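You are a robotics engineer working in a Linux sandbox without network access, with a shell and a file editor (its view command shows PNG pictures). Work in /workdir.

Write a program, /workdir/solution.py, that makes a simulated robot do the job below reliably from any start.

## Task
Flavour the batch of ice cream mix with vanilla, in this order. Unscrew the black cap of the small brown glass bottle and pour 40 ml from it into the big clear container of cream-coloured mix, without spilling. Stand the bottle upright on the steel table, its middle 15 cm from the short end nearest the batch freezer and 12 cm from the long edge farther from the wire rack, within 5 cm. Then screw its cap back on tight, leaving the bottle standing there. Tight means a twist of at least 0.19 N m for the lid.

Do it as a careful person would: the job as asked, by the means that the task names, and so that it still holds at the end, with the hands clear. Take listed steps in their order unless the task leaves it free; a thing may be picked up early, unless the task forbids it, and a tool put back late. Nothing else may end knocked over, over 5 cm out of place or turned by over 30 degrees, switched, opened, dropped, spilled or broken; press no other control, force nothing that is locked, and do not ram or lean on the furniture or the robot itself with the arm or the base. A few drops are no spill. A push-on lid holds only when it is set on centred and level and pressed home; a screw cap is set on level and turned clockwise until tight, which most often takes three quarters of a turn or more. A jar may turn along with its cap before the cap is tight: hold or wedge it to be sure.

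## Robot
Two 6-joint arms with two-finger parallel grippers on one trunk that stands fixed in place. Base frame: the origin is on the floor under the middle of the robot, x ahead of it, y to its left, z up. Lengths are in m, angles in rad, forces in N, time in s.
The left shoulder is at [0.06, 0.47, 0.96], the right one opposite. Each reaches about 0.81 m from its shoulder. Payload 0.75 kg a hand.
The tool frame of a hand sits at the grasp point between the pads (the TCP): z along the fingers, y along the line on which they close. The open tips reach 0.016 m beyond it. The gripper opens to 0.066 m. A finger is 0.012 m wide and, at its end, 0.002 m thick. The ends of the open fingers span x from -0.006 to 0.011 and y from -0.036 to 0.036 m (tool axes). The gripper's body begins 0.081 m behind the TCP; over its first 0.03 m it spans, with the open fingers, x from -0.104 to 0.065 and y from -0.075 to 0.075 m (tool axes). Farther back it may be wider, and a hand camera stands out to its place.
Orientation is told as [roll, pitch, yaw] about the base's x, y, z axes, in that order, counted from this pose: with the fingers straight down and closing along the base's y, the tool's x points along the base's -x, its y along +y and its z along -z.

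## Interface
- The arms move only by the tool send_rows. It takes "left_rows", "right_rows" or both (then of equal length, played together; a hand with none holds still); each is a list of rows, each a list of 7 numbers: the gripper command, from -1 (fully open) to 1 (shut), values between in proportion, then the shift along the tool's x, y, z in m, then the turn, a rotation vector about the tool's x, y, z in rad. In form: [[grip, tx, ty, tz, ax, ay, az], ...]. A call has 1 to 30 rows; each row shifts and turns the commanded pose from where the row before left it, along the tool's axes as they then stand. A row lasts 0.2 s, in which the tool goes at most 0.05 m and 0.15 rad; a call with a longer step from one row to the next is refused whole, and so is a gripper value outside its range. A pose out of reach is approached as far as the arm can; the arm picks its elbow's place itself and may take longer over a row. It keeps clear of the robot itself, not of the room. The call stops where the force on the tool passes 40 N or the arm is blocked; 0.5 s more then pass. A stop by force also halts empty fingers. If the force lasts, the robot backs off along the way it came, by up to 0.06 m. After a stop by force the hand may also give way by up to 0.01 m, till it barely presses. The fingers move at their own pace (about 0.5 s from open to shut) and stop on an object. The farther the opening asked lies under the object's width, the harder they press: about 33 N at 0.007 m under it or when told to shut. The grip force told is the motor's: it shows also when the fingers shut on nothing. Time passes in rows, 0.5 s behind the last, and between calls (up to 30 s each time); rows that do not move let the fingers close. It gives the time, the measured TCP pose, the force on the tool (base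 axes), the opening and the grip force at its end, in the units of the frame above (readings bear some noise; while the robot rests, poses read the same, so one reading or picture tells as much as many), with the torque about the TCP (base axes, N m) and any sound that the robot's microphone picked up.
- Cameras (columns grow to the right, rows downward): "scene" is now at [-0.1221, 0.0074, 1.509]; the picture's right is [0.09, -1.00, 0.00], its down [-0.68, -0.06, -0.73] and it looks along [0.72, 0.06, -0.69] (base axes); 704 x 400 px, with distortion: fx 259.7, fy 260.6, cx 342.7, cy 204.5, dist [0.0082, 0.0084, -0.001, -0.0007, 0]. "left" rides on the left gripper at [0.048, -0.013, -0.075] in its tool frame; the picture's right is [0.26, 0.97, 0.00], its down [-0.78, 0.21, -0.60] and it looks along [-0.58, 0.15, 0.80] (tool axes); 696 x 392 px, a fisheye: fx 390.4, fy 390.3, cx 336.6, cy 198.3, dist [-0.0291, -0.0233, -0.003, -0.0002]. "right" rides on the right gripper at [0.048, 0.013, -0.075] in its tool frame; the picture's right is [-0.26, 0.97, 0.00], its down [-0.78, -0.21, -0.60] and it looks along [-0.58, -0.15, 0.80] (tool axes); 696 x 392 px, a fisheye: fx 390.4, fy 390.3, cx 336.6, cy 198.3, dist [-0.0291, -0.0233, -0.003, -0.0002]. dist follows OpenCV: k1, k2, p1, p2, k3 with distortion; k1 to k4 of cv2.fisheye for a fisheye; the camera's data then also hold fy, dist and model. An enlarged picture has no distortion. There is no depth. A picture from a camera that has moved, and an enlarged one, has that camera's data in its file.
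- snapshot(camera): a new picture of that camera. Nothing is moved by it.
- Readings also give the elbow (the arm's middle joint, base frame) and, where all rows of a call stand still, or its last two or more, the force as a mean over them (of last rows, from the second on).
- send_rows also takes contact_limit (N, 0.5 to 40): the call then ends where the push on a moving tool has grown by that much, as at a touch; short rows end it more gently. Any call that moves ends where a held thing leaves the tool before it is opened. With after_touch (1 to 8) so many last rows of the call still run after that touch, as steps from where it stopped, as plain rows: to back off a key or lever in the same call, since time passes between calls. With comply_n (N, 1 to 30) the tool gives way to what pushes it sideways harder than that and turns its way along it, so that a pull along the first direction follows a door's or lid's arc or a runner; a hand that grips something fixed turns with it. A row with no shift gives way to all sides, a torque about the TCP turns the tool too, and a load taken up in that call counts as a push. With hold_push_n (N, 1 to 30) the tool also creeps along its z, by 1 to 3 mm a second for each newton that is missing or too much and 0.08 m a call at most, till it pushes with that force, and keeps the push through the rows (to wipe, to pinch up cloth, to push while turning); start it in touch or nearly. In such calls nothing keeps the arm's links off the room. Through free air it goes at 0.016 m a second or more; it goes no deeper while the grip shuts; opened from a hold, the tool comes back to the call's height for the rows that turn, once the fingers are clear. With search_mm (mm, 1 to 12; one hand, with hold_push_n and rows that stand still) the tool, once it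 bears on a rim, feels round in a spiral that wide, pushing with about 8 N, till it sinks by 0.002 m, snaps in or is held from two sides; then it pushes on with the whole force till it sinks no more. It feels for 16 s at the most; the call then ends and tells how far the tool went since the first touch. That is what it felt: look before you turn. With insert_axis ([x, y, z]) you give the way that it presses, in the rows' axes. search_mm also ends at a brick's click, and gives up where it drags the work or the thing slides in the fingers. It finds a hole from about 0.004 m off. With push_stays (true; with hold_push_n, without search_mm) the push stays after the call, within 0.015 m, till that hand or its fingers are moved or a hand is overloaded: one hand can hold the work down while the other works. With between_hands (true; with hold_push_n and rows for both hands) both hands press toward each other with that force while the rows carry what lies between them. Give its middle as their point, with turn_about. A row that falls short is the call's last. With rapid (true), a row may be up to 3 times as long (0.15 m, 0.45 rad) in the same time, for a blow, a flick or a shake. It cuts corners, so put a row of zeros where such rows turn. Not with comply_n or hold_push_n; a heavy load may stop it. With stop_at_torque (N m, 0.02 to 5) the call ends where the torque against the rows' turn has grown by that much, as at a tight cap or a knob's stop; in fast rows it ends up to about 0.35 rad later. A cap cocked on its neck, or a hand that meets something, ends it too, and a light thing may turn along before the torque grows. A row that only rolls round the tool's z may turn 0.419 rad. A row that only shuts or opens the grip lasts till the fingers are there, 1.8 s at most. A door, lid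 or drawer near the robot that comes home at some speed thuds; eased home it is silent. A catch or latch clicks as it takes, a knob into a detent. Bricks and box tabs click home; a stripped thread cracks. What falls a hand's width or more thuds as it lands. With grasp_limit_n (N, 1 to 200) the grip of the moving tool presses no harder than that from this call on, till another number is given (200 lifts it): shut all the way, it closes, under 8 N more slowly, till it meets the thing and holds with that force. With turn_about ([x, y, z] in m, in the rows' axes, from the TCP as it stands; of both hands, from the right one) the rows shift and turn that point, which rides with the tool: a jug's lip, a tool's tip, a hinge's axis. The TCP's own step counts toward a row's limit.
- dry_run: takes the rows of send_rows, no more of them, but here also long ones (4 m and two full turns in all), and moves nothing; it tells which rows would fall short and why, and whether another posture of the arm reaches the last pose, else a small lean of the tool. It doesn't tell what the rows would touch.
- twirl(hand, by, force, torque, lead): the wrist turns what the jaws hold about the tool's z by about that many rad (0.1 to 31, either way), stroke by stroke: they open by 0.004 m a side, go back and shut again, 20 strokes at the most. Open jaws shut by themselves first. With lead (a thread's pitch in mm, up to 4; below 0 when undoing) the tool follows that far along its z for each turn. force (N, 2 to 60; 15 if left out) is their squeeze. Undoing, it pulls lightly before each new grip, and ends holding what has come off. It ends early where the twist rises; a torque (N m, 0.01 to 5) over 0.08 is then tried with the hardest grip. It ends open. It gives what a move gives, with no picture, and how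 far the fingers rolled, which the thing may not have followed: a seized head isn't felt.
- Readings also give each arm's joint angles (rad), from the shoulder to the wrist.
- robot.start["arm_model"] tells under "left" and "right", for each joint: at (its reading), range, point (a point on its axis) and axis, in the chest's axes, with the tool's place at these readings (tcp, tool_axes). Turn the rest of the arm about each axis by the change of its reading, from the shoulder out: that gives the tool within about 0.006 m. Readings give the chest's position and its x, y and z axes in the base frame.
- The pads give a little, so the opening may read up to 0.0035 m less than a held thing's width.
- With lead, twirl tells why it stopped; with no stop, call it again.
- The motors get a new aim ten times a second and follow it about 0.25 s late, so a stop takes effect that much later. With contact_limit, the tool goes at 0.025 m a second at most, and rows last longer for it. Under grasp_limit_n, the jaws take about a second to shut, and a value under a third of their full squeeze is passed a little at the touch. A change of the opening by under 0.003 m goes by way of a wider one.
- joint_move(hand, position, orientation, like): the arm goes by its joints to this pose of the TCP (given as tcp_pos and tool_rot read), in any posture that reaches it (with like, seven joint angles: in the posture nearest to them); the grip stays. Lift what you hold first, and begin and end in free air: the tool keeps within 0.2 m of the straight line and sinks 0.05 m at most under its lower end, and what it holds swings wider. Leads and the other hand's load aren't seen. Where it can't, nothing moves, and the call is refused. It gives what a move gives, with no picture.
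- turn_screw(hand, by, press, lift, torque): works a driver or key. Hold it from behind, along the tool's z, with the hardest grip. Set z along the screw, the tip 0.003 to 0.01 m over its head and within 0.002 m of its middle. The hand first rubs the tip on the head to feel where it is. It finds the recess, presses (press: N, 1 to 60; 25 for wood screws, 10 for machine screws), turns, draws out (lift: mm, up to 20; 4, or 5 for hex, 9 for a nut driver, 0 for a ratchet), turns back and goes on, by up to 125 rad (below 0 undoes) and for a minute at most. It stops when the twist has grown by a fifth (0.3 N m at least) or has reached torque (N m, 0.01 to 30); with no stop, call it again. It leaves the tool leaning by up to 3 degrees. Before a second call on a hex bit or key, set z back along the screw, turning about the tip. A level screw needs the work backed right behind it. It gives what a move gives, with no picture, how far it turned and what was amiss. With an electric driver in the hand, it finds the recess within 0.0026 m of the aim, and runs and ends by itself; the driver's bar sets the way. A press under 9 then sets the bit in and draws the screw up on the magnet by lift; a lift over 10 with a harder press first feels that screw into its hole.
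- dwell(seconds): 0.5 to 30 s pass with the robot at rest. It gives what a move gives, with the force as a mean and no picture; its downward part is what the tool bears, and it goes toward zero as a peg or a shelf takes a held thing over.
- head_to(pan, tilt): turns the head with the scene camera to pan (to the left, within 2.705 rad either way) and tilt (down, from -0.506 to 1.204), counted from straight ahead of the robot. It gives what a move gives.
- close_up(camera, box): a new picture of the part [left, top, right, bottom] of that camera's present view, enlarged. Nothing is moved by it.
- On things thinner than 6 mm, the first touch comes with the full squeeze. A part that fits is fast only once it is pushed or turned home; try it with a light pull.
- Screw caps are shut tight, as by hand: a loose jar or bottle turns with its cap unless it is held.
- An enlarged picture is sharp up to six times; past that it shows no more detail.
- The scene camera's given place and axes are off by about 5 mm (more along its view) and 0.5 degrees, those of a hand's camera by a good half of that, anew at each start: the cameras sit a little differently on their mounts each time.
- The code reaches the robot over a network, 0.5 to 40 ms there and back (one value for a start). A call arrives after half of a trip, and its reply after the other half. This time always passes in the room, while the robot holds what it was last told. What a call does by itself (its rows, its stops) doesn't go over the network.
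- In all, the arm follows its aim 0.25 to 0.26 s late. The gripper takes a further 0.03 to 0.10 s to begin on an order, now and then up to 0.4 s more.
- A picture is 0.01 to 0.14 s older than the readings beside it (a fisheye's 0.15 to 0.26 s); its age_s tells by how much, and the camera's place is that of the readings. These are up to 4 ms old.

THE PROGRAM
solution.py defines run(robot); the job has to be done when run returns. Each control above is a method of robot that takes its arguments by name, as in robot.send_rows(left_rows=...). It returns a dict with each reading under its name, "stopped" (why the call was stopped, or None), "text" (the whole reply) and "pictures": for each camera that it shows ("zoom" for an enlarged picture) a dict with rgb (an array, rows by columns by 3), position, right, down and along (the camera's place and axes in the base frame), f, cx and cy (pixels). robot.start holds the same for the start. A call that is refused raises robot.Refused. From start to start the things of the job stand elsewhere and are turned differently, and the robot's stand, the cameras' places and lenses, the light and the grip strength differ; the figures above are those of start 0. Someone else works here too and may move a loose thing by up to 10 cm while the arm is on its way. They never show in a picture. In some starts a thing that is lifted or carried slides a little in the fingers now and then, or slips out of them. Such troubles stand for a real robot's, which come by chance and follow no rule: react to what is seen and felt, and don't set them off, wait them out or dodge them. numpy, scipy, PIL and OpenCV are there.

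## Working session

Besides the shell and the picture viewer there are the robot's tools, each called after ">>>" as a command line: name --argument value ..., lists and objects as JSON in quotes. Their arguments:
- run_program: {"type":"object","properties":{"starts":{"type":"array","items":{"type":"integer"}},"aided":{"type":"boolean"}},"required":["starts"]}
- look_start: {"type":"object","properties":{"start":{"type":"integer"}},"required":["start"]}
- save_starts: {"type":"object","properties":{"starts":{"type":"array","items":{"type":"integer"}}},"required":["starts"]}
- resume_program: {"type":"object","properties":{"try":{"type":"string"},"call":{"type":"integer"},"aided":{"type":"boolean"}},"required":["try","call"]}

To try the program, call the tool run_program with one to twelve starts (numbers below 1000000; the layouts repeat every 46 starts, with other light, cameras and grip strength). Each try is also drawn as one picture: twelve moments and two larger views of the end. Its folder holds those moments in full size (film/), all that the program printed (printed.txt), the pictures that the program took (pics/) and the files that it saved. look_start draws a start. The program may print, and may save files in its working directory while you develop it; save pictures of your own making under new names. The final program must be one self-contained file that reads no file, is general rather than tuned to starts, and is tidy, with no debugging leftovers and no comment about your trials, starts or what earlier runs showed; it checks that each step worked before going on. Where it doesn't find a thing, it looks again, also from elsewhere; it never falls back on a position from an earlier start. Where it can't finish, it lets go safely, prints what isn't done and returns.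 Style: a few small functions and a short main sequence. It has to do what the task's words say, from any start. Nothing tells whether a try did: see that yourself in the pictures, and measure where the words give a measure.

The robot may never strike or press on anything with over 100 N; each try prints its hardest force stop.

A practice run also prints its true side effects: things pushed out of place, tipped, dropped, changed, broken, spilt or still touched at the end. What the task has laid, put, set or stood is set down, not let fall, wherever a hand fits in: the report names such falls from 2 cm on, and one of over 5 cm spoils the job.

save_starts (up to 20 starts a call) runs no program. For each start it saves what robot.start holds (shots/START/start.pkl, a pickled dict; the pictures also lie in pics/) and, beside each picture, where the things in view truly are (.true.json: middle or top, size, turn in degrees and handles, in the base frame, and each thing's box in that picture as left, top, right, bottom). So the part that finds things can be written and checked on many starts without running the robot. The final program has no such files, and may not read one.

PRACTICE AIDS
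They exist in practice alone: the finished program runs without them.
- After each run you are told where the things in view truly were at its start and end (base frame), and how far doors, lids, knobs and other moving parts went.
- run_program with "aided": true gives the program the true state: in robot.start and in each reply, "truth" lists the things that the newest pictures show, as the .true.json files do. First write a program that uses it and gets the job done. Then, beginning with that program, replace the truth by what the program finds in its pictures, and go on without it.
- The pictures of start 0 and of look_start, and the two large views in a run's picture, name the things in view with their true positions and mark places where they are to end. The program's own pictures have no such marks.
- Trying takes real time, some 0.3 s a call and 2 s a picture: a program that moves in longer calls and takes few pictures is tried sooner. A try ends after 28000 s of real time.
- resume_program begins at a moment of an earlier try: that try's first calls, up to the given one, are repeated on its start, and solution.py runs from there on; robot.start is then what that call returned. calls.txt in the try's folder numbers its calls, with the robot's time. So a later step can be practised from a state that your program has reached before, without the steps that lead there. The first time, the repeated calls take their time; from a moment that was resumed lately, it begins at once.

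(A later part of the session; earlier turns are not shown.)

View /workdir/pics/m.png

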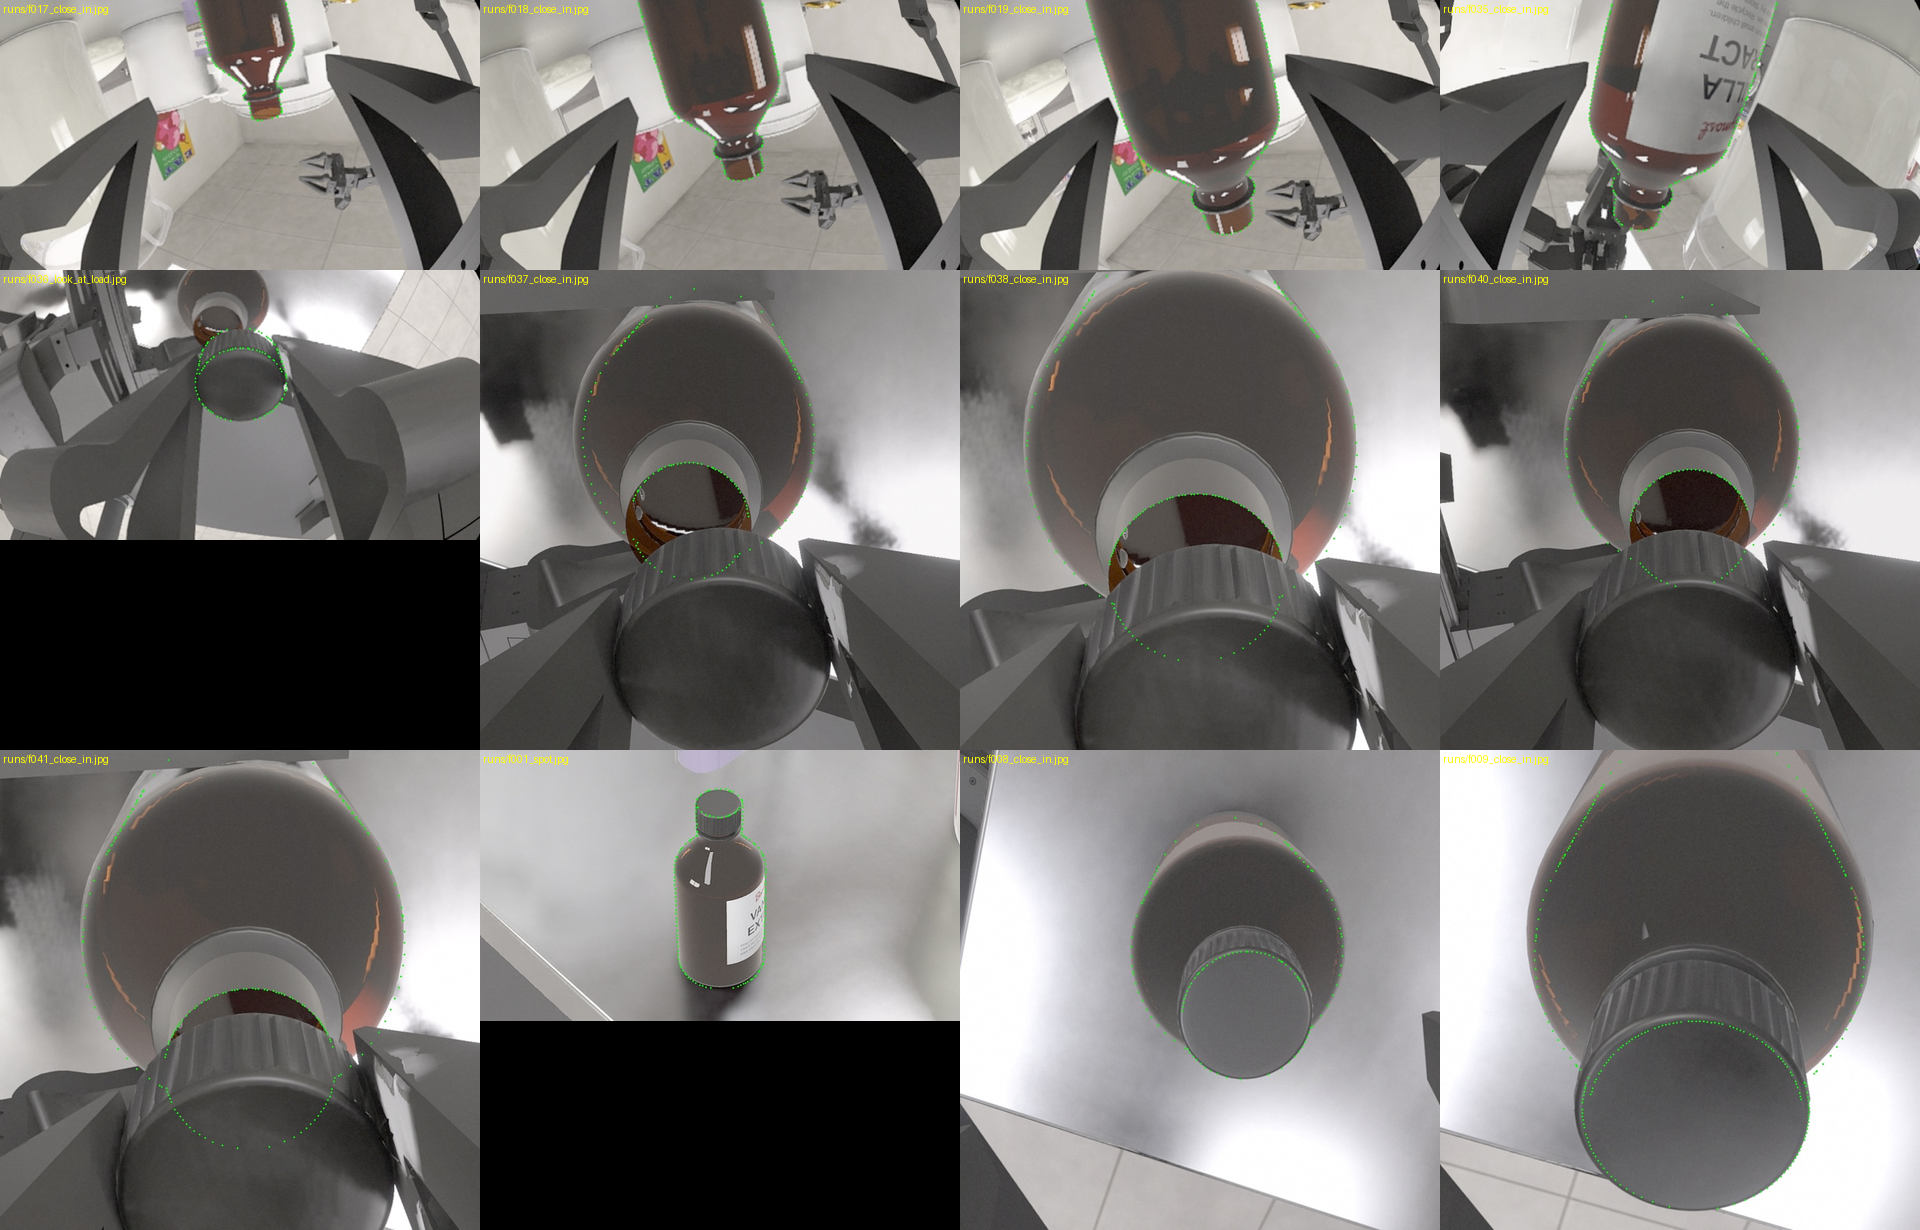

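```bash
cd /workdir && ls && wc -l src/*.py && cat src/a_head.py src/b_geom.py src/c_scene.py
```

```text
dev
last
par
pics
runs
shots
show
solution.py
src
start0
t1.py
t2.py
t3.py
tab.py
   31 src/a_head.py
   96 src/b_geom.py
  123 src/c_scene.py
   52 src/d2_bottle.py
  150 src/d_fit.py
  148 src/e_arm.py
  115 src/f_pose.py
  337 src/g_job.py
 1052 total
"""Pour 40 ml of vanilla into the ice cream mix, stand the bottle at its place and cap it.

One hand (the worker) turns the cap and pours; the other (the helper) steadies the bottle.
Lengths are in m, angles in rad, volumes in ml; positions are in the base frame as the arms read it.
"""
from collections import namedtuple

import cv2
import numpy as np
from scipy.optimize import least_squares
from scipy.spatial.transform import Rotation

DOSE = 40.0
GOAL_ON_TABLE = (0.15, 0.12)        # from the short end, from the long edge
TABLE_Z = 0.89
UP = np.array([0.0, 0.0, 1.0])

# The round things, as (radius, height) outlines from the foot upward.
GLASS = [(0, 0), (.027, 0), (.0287, .001), (.0295, .003), (.0295, .083), (.029, .0868),
         (.0272, .091), (.0239, .095), (.0142, .1066), (.0123, .1095), (.0115, .113),
         (.0115, .1174), (.0144, .1177), (.0144, .1191), (.0115, .1194)]
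OPEN_BOTTLE = GLASS + [(.0115, .135), (0, .135)]
CAPPED_BOTTLE = GLASS + [(.0115, .123), (.0146, .123), (.0146, .137), (.0137, .138), (0, .138)]
CAP = [(0, 0), (.0146, 0), (.0146, .014), (.0137, .015), (0, .015)]
CONTAINER = [(0, 0), (.087, 0), (.091, .004), (.105, .277), (.11, .278), (.11, .284), (0, .284)]
LIP, WALL, BORE, LABEL_WIDTH = .135, .002, .0275, np.radians(145)
BOTTLE_WIDTH, CAP_WIDTH, LEAD = .055, .0274, .004        # as the gripper reads them; the thread's


class Trouble(Exception):
    """A step did not work and cannot be mended."""


# ---------------------------------------------------------------- geometry

def unit(v):
    return np.asarray(v, float) / np.linalg.norm(v)


def turned(rotvec):
    return Rotation.from_rotvec(rotvec).as_matrix()


def heading(yaw):
    return np.stack([np.cos(yaw), np.sin(yaw), np.zeros_like(yaw)], -1)


def bearing(v):
    return np.arctan2(v[1], v[0])


def wrap(angle):
    return (angle + np.pi) % (2 * np.pi) - np.pi


def apart(a, b):
    """Distance as seen from above."""
    return np.linalg.norm((np.asarray(a) - b)[..., :2], axis=-1)


def frame(axis, toward=(0.3, 0.9, 0.1)):
    """Axes (as columns) with z along axis and x as near to toward as can be."""
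    z = unit(axis)
    x = unit(toward - z * (z @ toward))
    return np.c_[x, np.cross(z, x), z]


def silhouette(shape, eye):
    """Points and outward normals of a round shape's outline seen from eye, in its own frame."""
    corners, samples, before = np.array(shape, float), [], None
    for a, b in zip(corners[:-1], corners[1:]):
        slope = np.arctan2(a[0] - b[0], b[1] - a[1])
        if before is not None:
            samples += [(*a, t) for t in np.arange(before, slope, 0.02)]
        n = max(1, int(np.linalg.norm(b - a) / corners.max() * 170))
        samples += [(*(a + (b - a) * (i + .5) / n), slope) for i in range(n)]
        before = slope
    r, z, slope = np.array(samples).T
    cos = (np.cos(slope) * r + np.sin(slope) * (z - eye[2])) / (
        np.maximum(np.cos(slope), 1e-6) * np.hypot(*eye[:2]) + 1e-12)
    r, z, slope, cos = [np.tile(v[np.abs(cos) < 1], 2) for v in (r, z, slope, cos)]
    out = heading(bearing(eye) + np.arccos(cos) * np.repeat([1, -1], len(cos) // 2))
    points = out * r[:, None] + UP * z[:, None]
    normals = out * np.cos(slope)[:, None] + UP * np.sin(slope)[:, None]
    ray = (points - eye) / np.linalg.norm(points - eye, axis=1)[:, None]
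    along = np.linspace(-1, 1, 121)[None, :, None] * corners.max()
    probe = (points + normals * 0.0004)[:, None] + ray[:, None] * along
    heights = corners[:, 1] + 1e-9 * np.arange(len(corners))
    radius = np.interp(probe[..., 2], heights, corners[:, 0], left=-1, right=-1)
    free = (apart(probe, 0) >= radius).all(1)
    return points[free], normals[free]


# ---------------------------------------------------------------- pictures

def project(pic, points):
    d = np.asarray(points, float) - pic["position"]
    x, y, z = d @ pic["right"], d @ pic["down"], d @ pic["along"]
    k = pic.get("dist")
    if pic.get("model") == "fisheye":
        r = np.maximum(np.hypot(x, y), 1e-9)
        t = np.arctan2(r, z)
        scale = t * np.polyval([k[3], k[2], k[1], k[0], 1], t * t) / r
        a, b = x * scale, y * scale
    else:
        a, b = x / np.maximum(z, 1e-3), y / np.maximum(z, 1e-3)
        if k is not None:
            r2 = np.minimum(a * a + b * b, 4)
            gain = np.polyval([k[4], k[1], k[0], 1], r2)
            a, b = (a * gain + 2 * k[2] * a * b + k[3] * (r2 + 2 * a * a),
                    b * gain + 2 * k[3] * a * b + k[2] * (r2 + 2 * b * b))
    return np.stack([pic["cx"] + pic["f"] * a, pic["cy"] + pic.get("fy", pic["f"]) * b], -1)


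def in_view(pic, uv):
    return ((uv > 3) & (uv < np.array(pic["rgb"].shape[1::-1]) - 4)).all(-1)


def tones(pic, blur=0.9):
    """Logarithmic colours, in which contrasts do not depend on the light."""
    return cv2.GaussianBlur(np.log(pic["rgb"].astype(np.float32) + 22), (0, 0), blur)


def sample(image, uv):
    uv = uv.astype(np.float32)
    return cv2.remap(image, uv[..., 0], uv[..., 1], cv2.INTER_LINEAR,
                     borderMode=cv2.BORDER_REPLICATE)


# ---------------------------------------------------------------- finding things from the head

class Table(namedtuple("Table", "corner axes")):
    """The corner between the freezer's end and the front edge, and the two edges' directions."""

    def point(self, along, inward):
        return self.corner + np.stack([along, inward], -1) @ self.axes

    def coordinates(self, point):
        return (point - self.corner) @ self.axes.T


def edge_ends(plan, seen):
    """How well an edge runs down the rows from each cell of a plan view, and ends there."""
    smooth = cv2.blur(plan, (2, 5))
    contrast = np.abs(np.roll(smooth, 1, 1) - np.roll(smooth, -2, 1))
    lengthwise = np.abs(np.roll(smooth, 2, 0) - np.roll(smooth, -2, 0))
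    total = np.cumsum(np.where(seen, np.sqrt(np.clip(contrast - lengthwise, 0, .25)), .15), 0)
    ahead = [(np.roll(total, -n, 0) - total) / n for n in (100, 25)]
    behind = (total - np.roll(total, 30, 0)) / 30
    return .6 * ahead[0] + .4 * ahead[1] - .6 * behind


def top_edges(pic, table):
    """The table with each edge moved to the innermost line: the apron shows a second one."""
    grey, shift = tones(pic, 0.7).mean(2), np.zeros(3)
    across = np.arange(-.012, .028, .001)
    for along, inward in (table.axes, table.axes[::-1]):
        strip = table.corner + np.arange(.03, .2, .002)[:, None, None] * along
        strip = sample(grey, project(pic, strip + across[:, None] * inward))
        contrast = np.median(np.abs(np.gradient(strip, axis=1)), 0)
        peaks = (contrast >= np.roll(contrast, 1)) & (contrast >= np.roll(contrast, -1))
        shift += inward * across[peaks & (contrast > .5 * contrast.max())].max()
    return Table(table.corner + shift, table.axes)


def find_table(pic, container):
    """The corner, right of the container and nearer, where two square edges end: (score, Table)."""
    middle, s = np.array([.33, -.15, TABLE_Z]), np.arange(-.9, .9, .004)
    grid = np.stack(np.meshgrid(s, s, [0], indexing="ij"), -1)[:, :, 0]
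    uv = project(pic, middle + grid)
    view = np.dstack([sample(tones(pic, 0.7).mean(2), uv), in_view(pic, uv)]).astype(np.float32)
    best = (0, None)
    for yaw in np.radians(np.arange(-70, 30)):
        axes = heading(np.array([yaw + np.pi / 2, yaw]))
        offset = grid[..., :2] @ axes
        plan = sample(view, (offset[..., 1::-1] - s[0]) / (s[1] - s[0]))
        plan, seen = plan[..., 0], plan[..., 1] > .99
        score = edge_ends(plan, seen) + .7 * edge_ends(plan.T, seen.T).T
        score *= seen & (np.abs(offset[..., 0]) < .16) & (np.abs(offset[..., 1]) < .55)
        score *= ((container - middle) @ axes.T - grid[..., :2] > .06).all(-1)
        i = np.unravel_index(score.argmax(), score.shape)
        if score[i] > best[0]:
            best = score[i], Table(middle + offset[i], axes)
    return best[0], best[1] and top_edges(pic, best[1])


def scan(pic, shape, marks, rate, allowed):
    """The best rated of the allowed places for a round shape on the table: (score, place).

    rate is given the colours just outside and inside the outline, and at the marks on the shape.
    """
    colours, eye, best = tones(pic), pic["position"], (-9, None)
    colours -= np.median(colours[::8, ::8], (0, 1))
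    step = max(0.003, max(shape)[0] / 20)
    for d in np.arange(.3, 1.1, step):
        yaw = np.arange(-1.3, 1.3, step / d)
        places = eye * [1, 1, 0] + UP * TABLE_Z + d * heading(yaw)
        valid = allowed(places) & in_view(pic, project(pic, places))
        if not valid.any():
            continue
        points, normals = silhouette(shape, np.array([-d, 0, eye[2] - TABLE_Z]))
        keep = np.unique(np.floor(points / (1.6 * step)), axis=0, return_index=True)[1]
        edge, gap = points[keep], normals[keep] * 1.6 * np.hypot(d, .55) / pic["f"]
        places, axes = places[valid], turned(-yaw[valid, None] * UP)
        score = rate(*[sample(colours, project(pic, places[:, None] + p @ axes))
                       for p in (edge + gap, edge - gap, np.array(marks, float))])
        if score.max() > best[0]:
            best = score.max(), places[score.argmax()]
    return best


def rate_dark(outside, inside, marks):
    contrast = np.clip((outside - inside).mean(2), -.1, .5).mean(1) * 2
    return contrast - np.clip(marks[..., 1:].mean(2) + .8, 0, 1).mean(1)


def rate_cream(outside, inside, marks):
    """The marks are arcs across the front: the first on the mix's surface, the others below it."""
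    contrast = np.minimum(np.linalg.norm(outside - inside, axis=2), .25).mean(1) / .2
    cream = [c @ [-.3, 1, -.7] for c in (marks, outside)]
    tint = np.clip((cream[0] - np.median(cream[1], axis=1, keepdims=True)) / .03, -1, 1)
    arcs = marks[..., 1].reshape(len(marks), 7, -1)
    surface = np.clip((arcs[:, 0] - arcs[:, 1]) / .15, -1, 1)
    mottle = np.abs(np.diff(arcs[:, 1:], axis=1)).mean((1, 2))
    return contrast + .5 * tint.mean(1) + .5 * surface.mean(1) - 4 * mottle


def on_table(table):
    return lambda places: (np.abs(table.coordinates(places) - [.35, .25]) < [.35, .25]).all(1)


def find_bottle(pic, table, shape):
    glass = [(-.012, y, .127) for y in (-.006, 0, .006)]
    glass += [(-.025, y, z) for y in (-.012, 0, .012) for z in (.01, .088, .095)]
    return scan(pic, shape, glass, rate_dark, on_table(table))


def find_cap(pic, table, bottle):
    top = [(x, y, .015) for x in (-.006, .006) for y in (-.006, .006)]
    hidden = bottle + np.linspace(0, .29, 12)[:, None] * (bottle - pic["position"]) * [1, 1, 0]
    return scan(pic, CAP, top, rate_dark, lambda places: on_table(table)(places) & (
        apart(places[:, None], hidden).min(1) > .04))


def find_container(pic, before):
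    mix = [(-r * np.cos(a), r * np.sin(a), z)
           for z in (.212, .196, .16, .13, .1, .07, .04)
           for r in [np.interp(z, [0, .284], [.09, .103])] for a in np.linspace(-1, 1, 9)]
    return scan(pic, CONTAINER, mix, rate_cream, lambda places: (
        np.abs(places[:, 0] - .55) < .25 if before is None else apart(places, before) < .14))
```

```bash
cd /workdir && cat src/d_fit.py src/d2_bottle.py src/e_arm.py
```

```text
# ---------------------------------------------------------------- fitting a shape in a picture

def outline(pic, shape, foot, axis, spacing=3):
    """Points on a round shape's outline and top rim, their pixels and their normals there."""
    axes = frame(axis)
    eye = (pic["position"] - foot) @ axes
    points, normals = silhouette(shape, eye)
    radius, top = shape[-2]
    if eye[2] > top + .03:
        ring = heading(bearing(eye) + np.linspace(-1.3, 1.3, 80))
        points, normals = np.r_[points, ring * radius + UP * top], np.r_[normals, ring]
    points = foot + points @ axes.T
    uv = project(pic, points)
    normals = project(pic, points + normals @ axes.T * 1e-4) - uv
    keep = np.flatnonzero(in_view(pic, uv))
    keep = keep[np.unique(np.floor(uv[keep] / spacing), axis=0, return_index=True)[1]]
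    return points[keep], uv[keep], normals[keep] / np.linalg.norm(normals[keep], axis=1)[:, None]


def match_outline(pic, shape, foot, axis, reach, lean):
    """The place within reach of foot where the picture's edges suit the shape best."""
    sight = foot + axis * shape[-1][1] / 2 - pic["position"]
    view, pixel = frame(sight), np.linalg.norm(sight) / pic["f"]
    step = max(2.5 * pixel, reach.max() / 18)
    grey = tones(pic, step / pixel * .5).mean(2)
    slope = np.dstack(np.gradient(grey)[::-1])
    slope /= np.linalg.norm(slope, axis=2, keepdims=True) + .03
    s = step * np.arange(-(reach.max() // step), reach.max() // step + 1)
    shifts = np.stack(np.meshgrid(s, s), -1).reshape(-1, 2) @ view[:, :2].T
    play = 1 / np.linalg.norm(view[:, 2] / reach)
    shifts -= np.outer(shifts @ (view[:, 2] / reach ** 2) * play ** 2, view[:, 2])
    shifts = shifts[(np.abs(shifts) <= reach).all(1)]
    best = (-9, foot, axis)
    for depth in np.linspace(-1, 1, 5) * min(play, .02):
        for angle in (-lean, 0, lean) if lean > .02 else (0,):
            leant = turned(view[:, 2] * angle) @ axis
            base = foot + view[:, 2] * depth + (axis - leant) * shape[-1][1] / 2
            points, _, normals = outline(pic, shape, base, leant, 6)
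            if len(points) < 10:
                continue
            uv = project(pic, points + shifts[:, None])
            found = sample(slope, uv)
            across = (found * normals).sum(-1)
            askew = np.abs(found[..., 0] * normals[:, 1] - found[..., 1] * normals[:, 0])
            suits = np.clip(np.maximum(across, -.5 * across) - askew, 0, 1)
            score = np.where(in_view(pic, uv), suits, .15).mean(1)
            if score.max() > best[0]:
                best = score.max(), base + shifts[score.argmax()], leant
    return best[1:]


def nearest_edges(image, uv, normals, width):
    """Offset along each normal of the likeliest edge within width pixels, and its strength."""
    offsets = np.arange(-width, width + .01, .25)
    line = uv[:, None] + normals[:, None] * offsets[:, None]
    across, along = normals[:, None], (normals[:, ::-1] * [-1, 1])[:, None]
    outer, inner = [sum(sample(image, line + side * across + k * along) for k in (-1.5, 0, 1.5))
                    for side in (1, -1)]
    step = (outer - inner) / (outer + inner + 132).mean((1, 2), keepdims=True) * 1.15
    strength = np.linalg.norm(step, axis=2) * np.where(step.sum(2) > 0, 1, .5)
    peaks = (strength >= np.roll(strength, 1, 1)) & (strength >= np.roll(strength, -1, 1))
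    strength[:, [0, -1]] = 0
    strength *= peaks
    best = (strength / (strength + .1) * np.exp(-.5 * (offsets / width) ** 2)).argmax(1)
    return offsets[best], strength[np.arange(len(best)), best]


def fit(pic, shape, foot, axis, reach, lean=.06):
    """A round shape's foot and axis near the given ones, and the share of its outline seen.

    reach tells how far the shape may lie off, for all or for each of x, y and z; lean is the
    same for its axis.
    """
    image = cv2.GaussianBlur(pic["rgb"].astype(np.float32), (0, 0), .9)
    half, reach = shape[-1][1] / 2, np.ones(3) * reach
    prior, stiffness = (foot + axis * half, axis), 3 / np.r_[reach, lean, lean] ** 2
    foot, axis = match_outline(pic, shape, foot, axis, reach, lean)
    for width in (7, 5, 4, 3, 2.5, 2, 2):
        points, uv, normals = outline(pic, shape, foot, axis)
        if len(points) < 10:
            return foot, axis, 0.0
        offsets, strength = nearest_edges(image, uv, normals, width)
        pivots, middle = frame(axis)[:, :2], foot + axis * half
        moves = [*np.eye(3), *(np.cross(p, points - middle) for p in pivots.T)]
        jacobian = np.stack([((project(pic, points + m * 1e-5) - uv) * normals).sum(1) * 1e5
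                             for m in moves], 1)
        home, change = np.r_[prior[0] - middle, np.cross(axis, prior[1]) @ pivots], np.zeros(5)
        for _ in range(8):
            miss = offsets - jacobian @ change
            weight = strength ** 2 / (strength ** 2 + .0036) / (1 + (4 * miss / width) ** 2) ** 2
            change = np.linalg.solve(jacobian.T @ (jacobian * weight[:, None]) + np.diag(stiffness),
                                     jacobian.T @ (weight * offsets) + stiffness * home)
        axis = turned(pivots @ change[3:]) @ axis
        foot = middle + change[:3] - axis * half
    return foot, axis, float(np.mean((np.abs(miss) < 1.2) & (strength > .04)))


def enlarge(robot, camera, pic, shape, foot, axis, margin):
    """A new picture of the shape and its surroundings, enlarged where that gains anything."""
    points = outline(pic, shape, foot, axis)[0]
    if len(points) > 10:
        uv, pad = project(pic, points), margin * pic["f"] / np.linalg.norm(foot - pic["position"])
        low = np.maximum(uv.min(0) - pad, 0)
        high = np.minimum(uv.max(0) + pad, np.array(pic["rgb"].shape[1::-1]) - 1)
        if (high - low).max() < 260:
            box = [float(v) for v in (*low, *high)]
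            return robot.close_up(camera=camera, box=box)["pictures"]["zoom"]
    return robot.snapshot(camera=camera)["pictures"][camera]


def mounted(pic, sign, error):
    """A hand camera's picture placed in the tool frame, given its mount's error."""
    along = unit([-.5767, -.1526 * sign, .8026])
    axes = turned(error[3:]) @ frame(along, np.array([-.2558 * sign, .9667, 0]))
    return dict(pic, position=np.array([.0483, .0126 * sign, -.0746]) + error[:3],
                right=axes[:, 0], down=axes[:, 1], along=axes[:, 2])


def mount_error(pic, sign):
    """How a hand camera sits on its mount, told by the edges of the open fingers."""
    corners = np.array([[.0199, .0544, -.036], [.0085, .0333, .0175],
                        [-.0016, .033, .0167], [-.0178, .0372, -.0315]])
    spans = np.linspace(.35, .9, 14), np.linspace(.12, .9, 8), np.linspace(.1, .9, 14)
    edges = [(a + (b - a) * t, b - a) for a, b, s in zip(corners, corners[1:], spans) for t in s]
    points, tangents = np.array(edges).transpose(1, 0, 2)
    points, tangents = np.r_[points, points * [1, -1, 1]], np.r_[tangents, tangents * [-1, 1, -1]]
    error = np.zeros(6)
    nominal = mounted(pic, sign, error)
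    along = project(nominal, points + tangents * 1e-3) - project(nominal, points)
    normals = along[:, ::-1] * [-1, 1] / np.linalg.norm(along, axis=1)[:, None]
    s = np.arange(-.009, .0091, .0007)
    shifts = np.stack(np.meshgrid(s, s, s), -1).reshape(-1, 3)
    uv, grey = project(nominal, points - shifts[:, None]), tones(pic).mean(2)
    contrast = sample(grey, uv + normals * 3) - sample(grey, uv - normals * 3)
    error[:3] = shifts[np.clip(contrast, -.5, .5).mean(1).argmax()]
    grey = cv2.GaussianBlur(pic["rgb"].mean(2).astype(np.float32), (0, 0), .8)
    for width in (4, 3, 2):
        offsets = np.arange(-width, width + .01, .2)
        line = project(mounted(pic, sign, error), points)[:, None] + normals[:, None] * offsets[:, None]
        contrast = sample(grey, line + normals[:, None]) - sample(grey, line - normals[:, None])
        found, clear = line[np.arange(len(line)), contrast.argmax(1)], contrast.max(1) > 8

        def misses(x):
            miss = ((project(mounted(pic, sign, x), points) - found) * normals).sum(1)
            return np.r_[miss * clear, x / np.repeat([.006, .004], 3)]

        error = least_squares(misses, error, loss="soft_l1", f_scale=.5, x_scale=1e-3).x
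    return error


# ---------------------------------------------------------------- the bottle's label and contents

def label_bearing(pic, foot):
    """The direction in which the label faces; where none of it shows, that is away from the eye."""
    grey, near = tones(pic).mean(2), bearing(pic["position"] - foot)
    around = near + np.linspace(-1.15, 1.15, 41)
    wall = foot + .0295 * heading(around)[:, None] + UP * np.linspace(.035, .068, 15)[:, None]
    glass = foot + .0295 * heading(around)[:, None] + UP * np.linspace(.008, .014, 3)[:, None]
    bright = np.percentile(sample(grey, project(pic, wall)), 70, axis=1)
    bright -= np.percentile(sample(grey, project(pic, glass)), 30)
    middles = near + np.linspace(-np.pi, np.pi, 72, endpoint=False)
    covered = np.abs(wrap(middles[:, None] - around)) < LABEL_WIDTH / 2
    score = covered @ np.clip(bright - .55, -.25, .25)
    return bearing(heading(middles[score > score.max() - .3]).sum(0))


def liquid_surface(pic, foot, axis):
    """The liquid's level in the bottle, the true upward direction, and how clear the line is.

    Above the level the glass glows red; below it, it is all but black.
    """
    axes = frame(axis, pic["position"] - foot)
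    around, heights = np.linspace(-.75, .75, 61), np.arange(.045, .095, .0002)
    slopes = np.linspace(-.06, .06, 25)
    red, green = np.moveaxis(tones(pic, 1.2), 2, 0)[:2]
    scores = []
    for slope in slopes:
        z = heights[:, None] + slope * BORE * np.sin(around)
        wall = (np.interp(z, *np.array(GLASS).T[::-1]) - WALL)[..., None] * heading(around)
        uv = project(pic, foot + (wall + UP * z[..., None]) @ axes.T)
        steps = [(np.roll(v, -3, 0) - np.roll(v, 3, 0))[3:-3]
                 for v in (sample(red, uv), sample(red - green, uv))]
        step = np.maximum(np.minimum(steps[0], 1.5 * steps[1]), 0)
        scores.append((step / (step + .15)).mean(1))
    i, j = np.unravel_index(np.argmax(scores), np.shape(scores))
    return heights[j + 3], unit(axis - slopes[i] * axes[:, 1]), scores[i][j]


def contents(level, tilt=1e-6):
    """The volume in the bottle under a surface that meets its axis at level."""
    z = np.arange(.003, LIP, .0001)
    r = np.interp(z, *np.array(GLASS).T[::-1]) - WALL
    chord = np.clip((z - level) / (r * np.tan(tilt)), -1, 1)
    return (r * r * (np.arccos(chord) - chord * np.sqrt(1 - chord ** 2))).sum() * 100


def tilt_keeping(volume):
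    """The tilt at which the bottle holds just that much."""
    tilts = np.radians(np.arange(89, 50, -1))
    return np.interp(volume, [contents(LIP - .0095 * np.tan(t), t) for t in tilts], tilts)


# ---------------------------------------------------------------- the arms

UPPER_ARM, FOREARM, HAND, ELBOW_OFFSET = .3059, .300, .1997, .1974
FINGERS_DOWN = np.diag([-1.0, 1, -1])
STICTION = np.array([.0015, .014, 0, .006, .006, .006, .010])      # each joint's lag, either way
OPEN, AJAR, SHUT = -1.0, -0.3, 1.0


def difference(start, end):
    return np.r_[end[0] - start[0], Rotation.from_matrix(end[1] @ start[1].T).as_rotvec()]


class Arm:
    """One arm with its camera. A pose is (position, axes) of the tool."""

    def __init__(self, robot, side, readings):
        self.robot, self.side, self.readings = robot, side, readings
        self.sign = 1 if side == "right" else -1
        self.shoulder = np.array([.06, -.47 * self.sign, .96])
        self.grip, self.slack, self.ordered = OPEN, np.zeros(7), np.zeros(3)
        self.load, self.up = None, UP
        self.lens = robot.start["pictures"][side]
        self.mount = mount_error(self.lens, self.sign)

    def read(self, name):
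        return np.array(self.readings[f"{self.side}_{name}"])

    def pose(self):
        return self.read("tcp_pos"), Rotation.from_euler("xyz", self.read("tool_rot")).as_matrix() @ FINGERS_DOWN

    def outward(self, point):
        return bearing(point - self.shoulder)

    def forward(self, q):
        base = turned(UP * self.sign * q[0])
        forearm = base @ turned([0, q[1] + q[3], 0])
        axes = forearm @ Rotation.from_euler("ZYZ", q[4:] * [self.sign, 1, self.sign]).as_matrix()
        upper = base @ turned([0, q[1] + ELBOW_OFFSET, 0])
        return self.shoulder + UPPER_ARM * upper[:, 2] + FOREARM * forearm[:, 2] + HAND * axes[:, 2], axes

    def inverse(self, pose):
        """Joint angles for a pose, with the forearm twisted least."""
        wrist = pose[0] - HAND * pose[1][:, 2] - self.shoulder
        span, slope = np.linalg.norm(wrist), np.arctan2(np.hypot(*wrist[:2]), wrist[2])
        upper, lower = [np.arccos(np.clip((a * a + span * span - b * b) / (2 * a * span), -1, 1))
                        for a, b in ((UPPER_ARM, FOREARM), (FOREARM, UPPER_ARM))]
        hand = (turned(UP * bearing(wrist)) @ turned([0, slope + lower, 0])).T @ pose[1]
        twist = np.arctan(hand[1, 2] / hand[0, 2]) if abs(hand[2, 2]) < 1 - 1e-6 else 0.0
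        hand = turned(-UP * twist) @ hand
        bend, roll = np.arctan2(hand[0, 2], hand[2, 2]), np.arctan2(hand[1, 0], hand[1, 1])
        return [self.sign * bearing(wrist), slope - upper - ELBOW_OFFSET, 0.0,
                upper + lower + ELBOW_OFFSET, self.sign * twist, bend, self.sign * roll]

    def send(self, rows, **options):
        """Play rows of shifts and turns; tells whether they were stopped."""
        for i in range(0, len(rows), 30):
            batch = [[self.grip, *map(float, row)] for row in rows[i:i + 30]]
            self.readings.update(self.robot.send_rows(**{f"{self.side}_rows": batch}, **options))
            if self.readings["stopped"]:
                self.slack = np.zeros(7)
                return True
        return False

    def set_grip(self, grip):
        self.grip = grip
        self.send(np.zeros((2, 6)))
        return float(self.read("grip_width"))

    def follow(self, poses, pace=.02):
        """Go along straight lines through the poses."""
        (position, axes), rows = self.pose(), []
        for end in poses:
            turn = Rotation.from_matrix(axes.T @ end[1]).as_rotvec()
            count = int(max(np.linalg.norm(end[0] - position) / pace, np.linalg.norm(turn) / .12)) + 1
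            for _ in range(count):
                rows.append([*((end[0] - position) @ axes / count), *(turn / count)])
                axes = axes @ turned(turn / count)
            self.ordered, position = self.ordered + end[0] - position, end[0]
        return self.send(rows)

    def nudge(self, pose, pace=.02):
        """One move toward the pose, longer by the lag of each joint that has to reverse."""
        q, scale = self.read("joint angles"), np.repeat([1, .15], 3)
        jacobian = np.array([difference(self.forward(q), self.forward(q + 1e-5 * e)) * 1e5
                             for e in np.eye(7)]).T
        scaled = jacobian * scale[:, None]
        wanted = np.linalg.solve(scaled.T @ scaled + .012 ** 2 * np.eye(7),
                                 scaled.T @ (difference(self.pose(), pose) * scale))
        moving = np.abs(wanted) > [.0008, .0012, 1, .002, .005, .004, .005]
        take_up = np.where(moving, np.sign(wanted) * STICTION - self.slack, 0)
        extra = jacobian @ take_up
        if self.follow([(pose[0] + extra[:3], turned(extra[3:]) @ pose[1])], pace):
            return True
        left_over = np.where(np.abs(wanted) < .03, wanted - (self.read("joint angles") - q), np.sign(wanted))
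        self.slack = np.clip(self.slack + take_up + left_over, -STICTION, STICTION)
        return False

    def settle(self, pose, within=.0012, pace=.02):
        """Bring the tool to the pose despite sag and friction."""
        for _ in range(8):
            error = difference(self.pose(), pose)
            if np.linalg.norm(error[:3]) < within and np.linalg.norm(error[3:]) < 10 * within:
                return
            if self.nudge(pose, pace):
                raise Trouble(f"the {self.side} arm was stopped: {self.readings['stopped']}")
        if np.linalg.norm(self.pose()[0] - pose[0]) > .01 + within:
            raise Trouble(f"the {self.side} arm does not get where it should")

    def swing(self, pose):
        """Go to the pose by the joints."""
        before = self.read("joint angles")
        angles = Rotation.from_matrix(pose[1] @ FINGERS_DOWN).as_euler("xyz")
        self.readings.update(self.robot.joint_move(
            hand=self.side, position=pose[0].tolist(), orientation=angles.tolist(),
            like=[float(q) for q in self.inverse(pose)]))
        self.slack = np.sign(self.read("joint angles") - before) * STICTION
        if self.readings["stopped"]:
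            raise Trouble(f"the {self.side} arm was stopped: {self.readings['stopped']}")

    def shift(self, offset, within=.004, pace=.02):
        position, axes = self.pose()
        self.settle((position + offset, axes), within, pace)

    def touch_down(self, path, depth):
        """Lower the tool along path(height) till it stops following; tells the height reached.

        Height 0 is where the touch is expected, and it is sought down to -depth.
        """
        base, up = path(0)[0], unit(path(.01)[0] - path(0)[0])
        heights, lags = [(self.pose()[0] - base) @ up], []
        while heights[-1] > -depth and not self.nudge(path(heights[-1] - .004), pace=.0025):
            heights.append((self.pose()[0] - base) @ up)
            lags.append(heights[-1] - self.ordered @ up)
            push = lags[-1] - min(lags)
            if heights[-2] - heights[-1] < .0015 and push > (.005 if heights[-1] < .004 else .013):
                self.send([[*(up @ self.pose()[1] * (push + .002)), 0, 0, 0]])
                break
        return heights[-1]

    def placed(self, pic):
        pic, (position, axes) = mounted(pic, self.sign, self.mount), self.pose()
        return dict(pic, position=position + axes @ pic["position"],
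                    **{k: axes @ pic[k] for k in ("right", "down", "along")})

    def picture(self, shape, foot, axis, margin):
        return self.placed(enlarge(self.robot, self.side, self.placed(self.lens), shape, foot, axis, margin))
```

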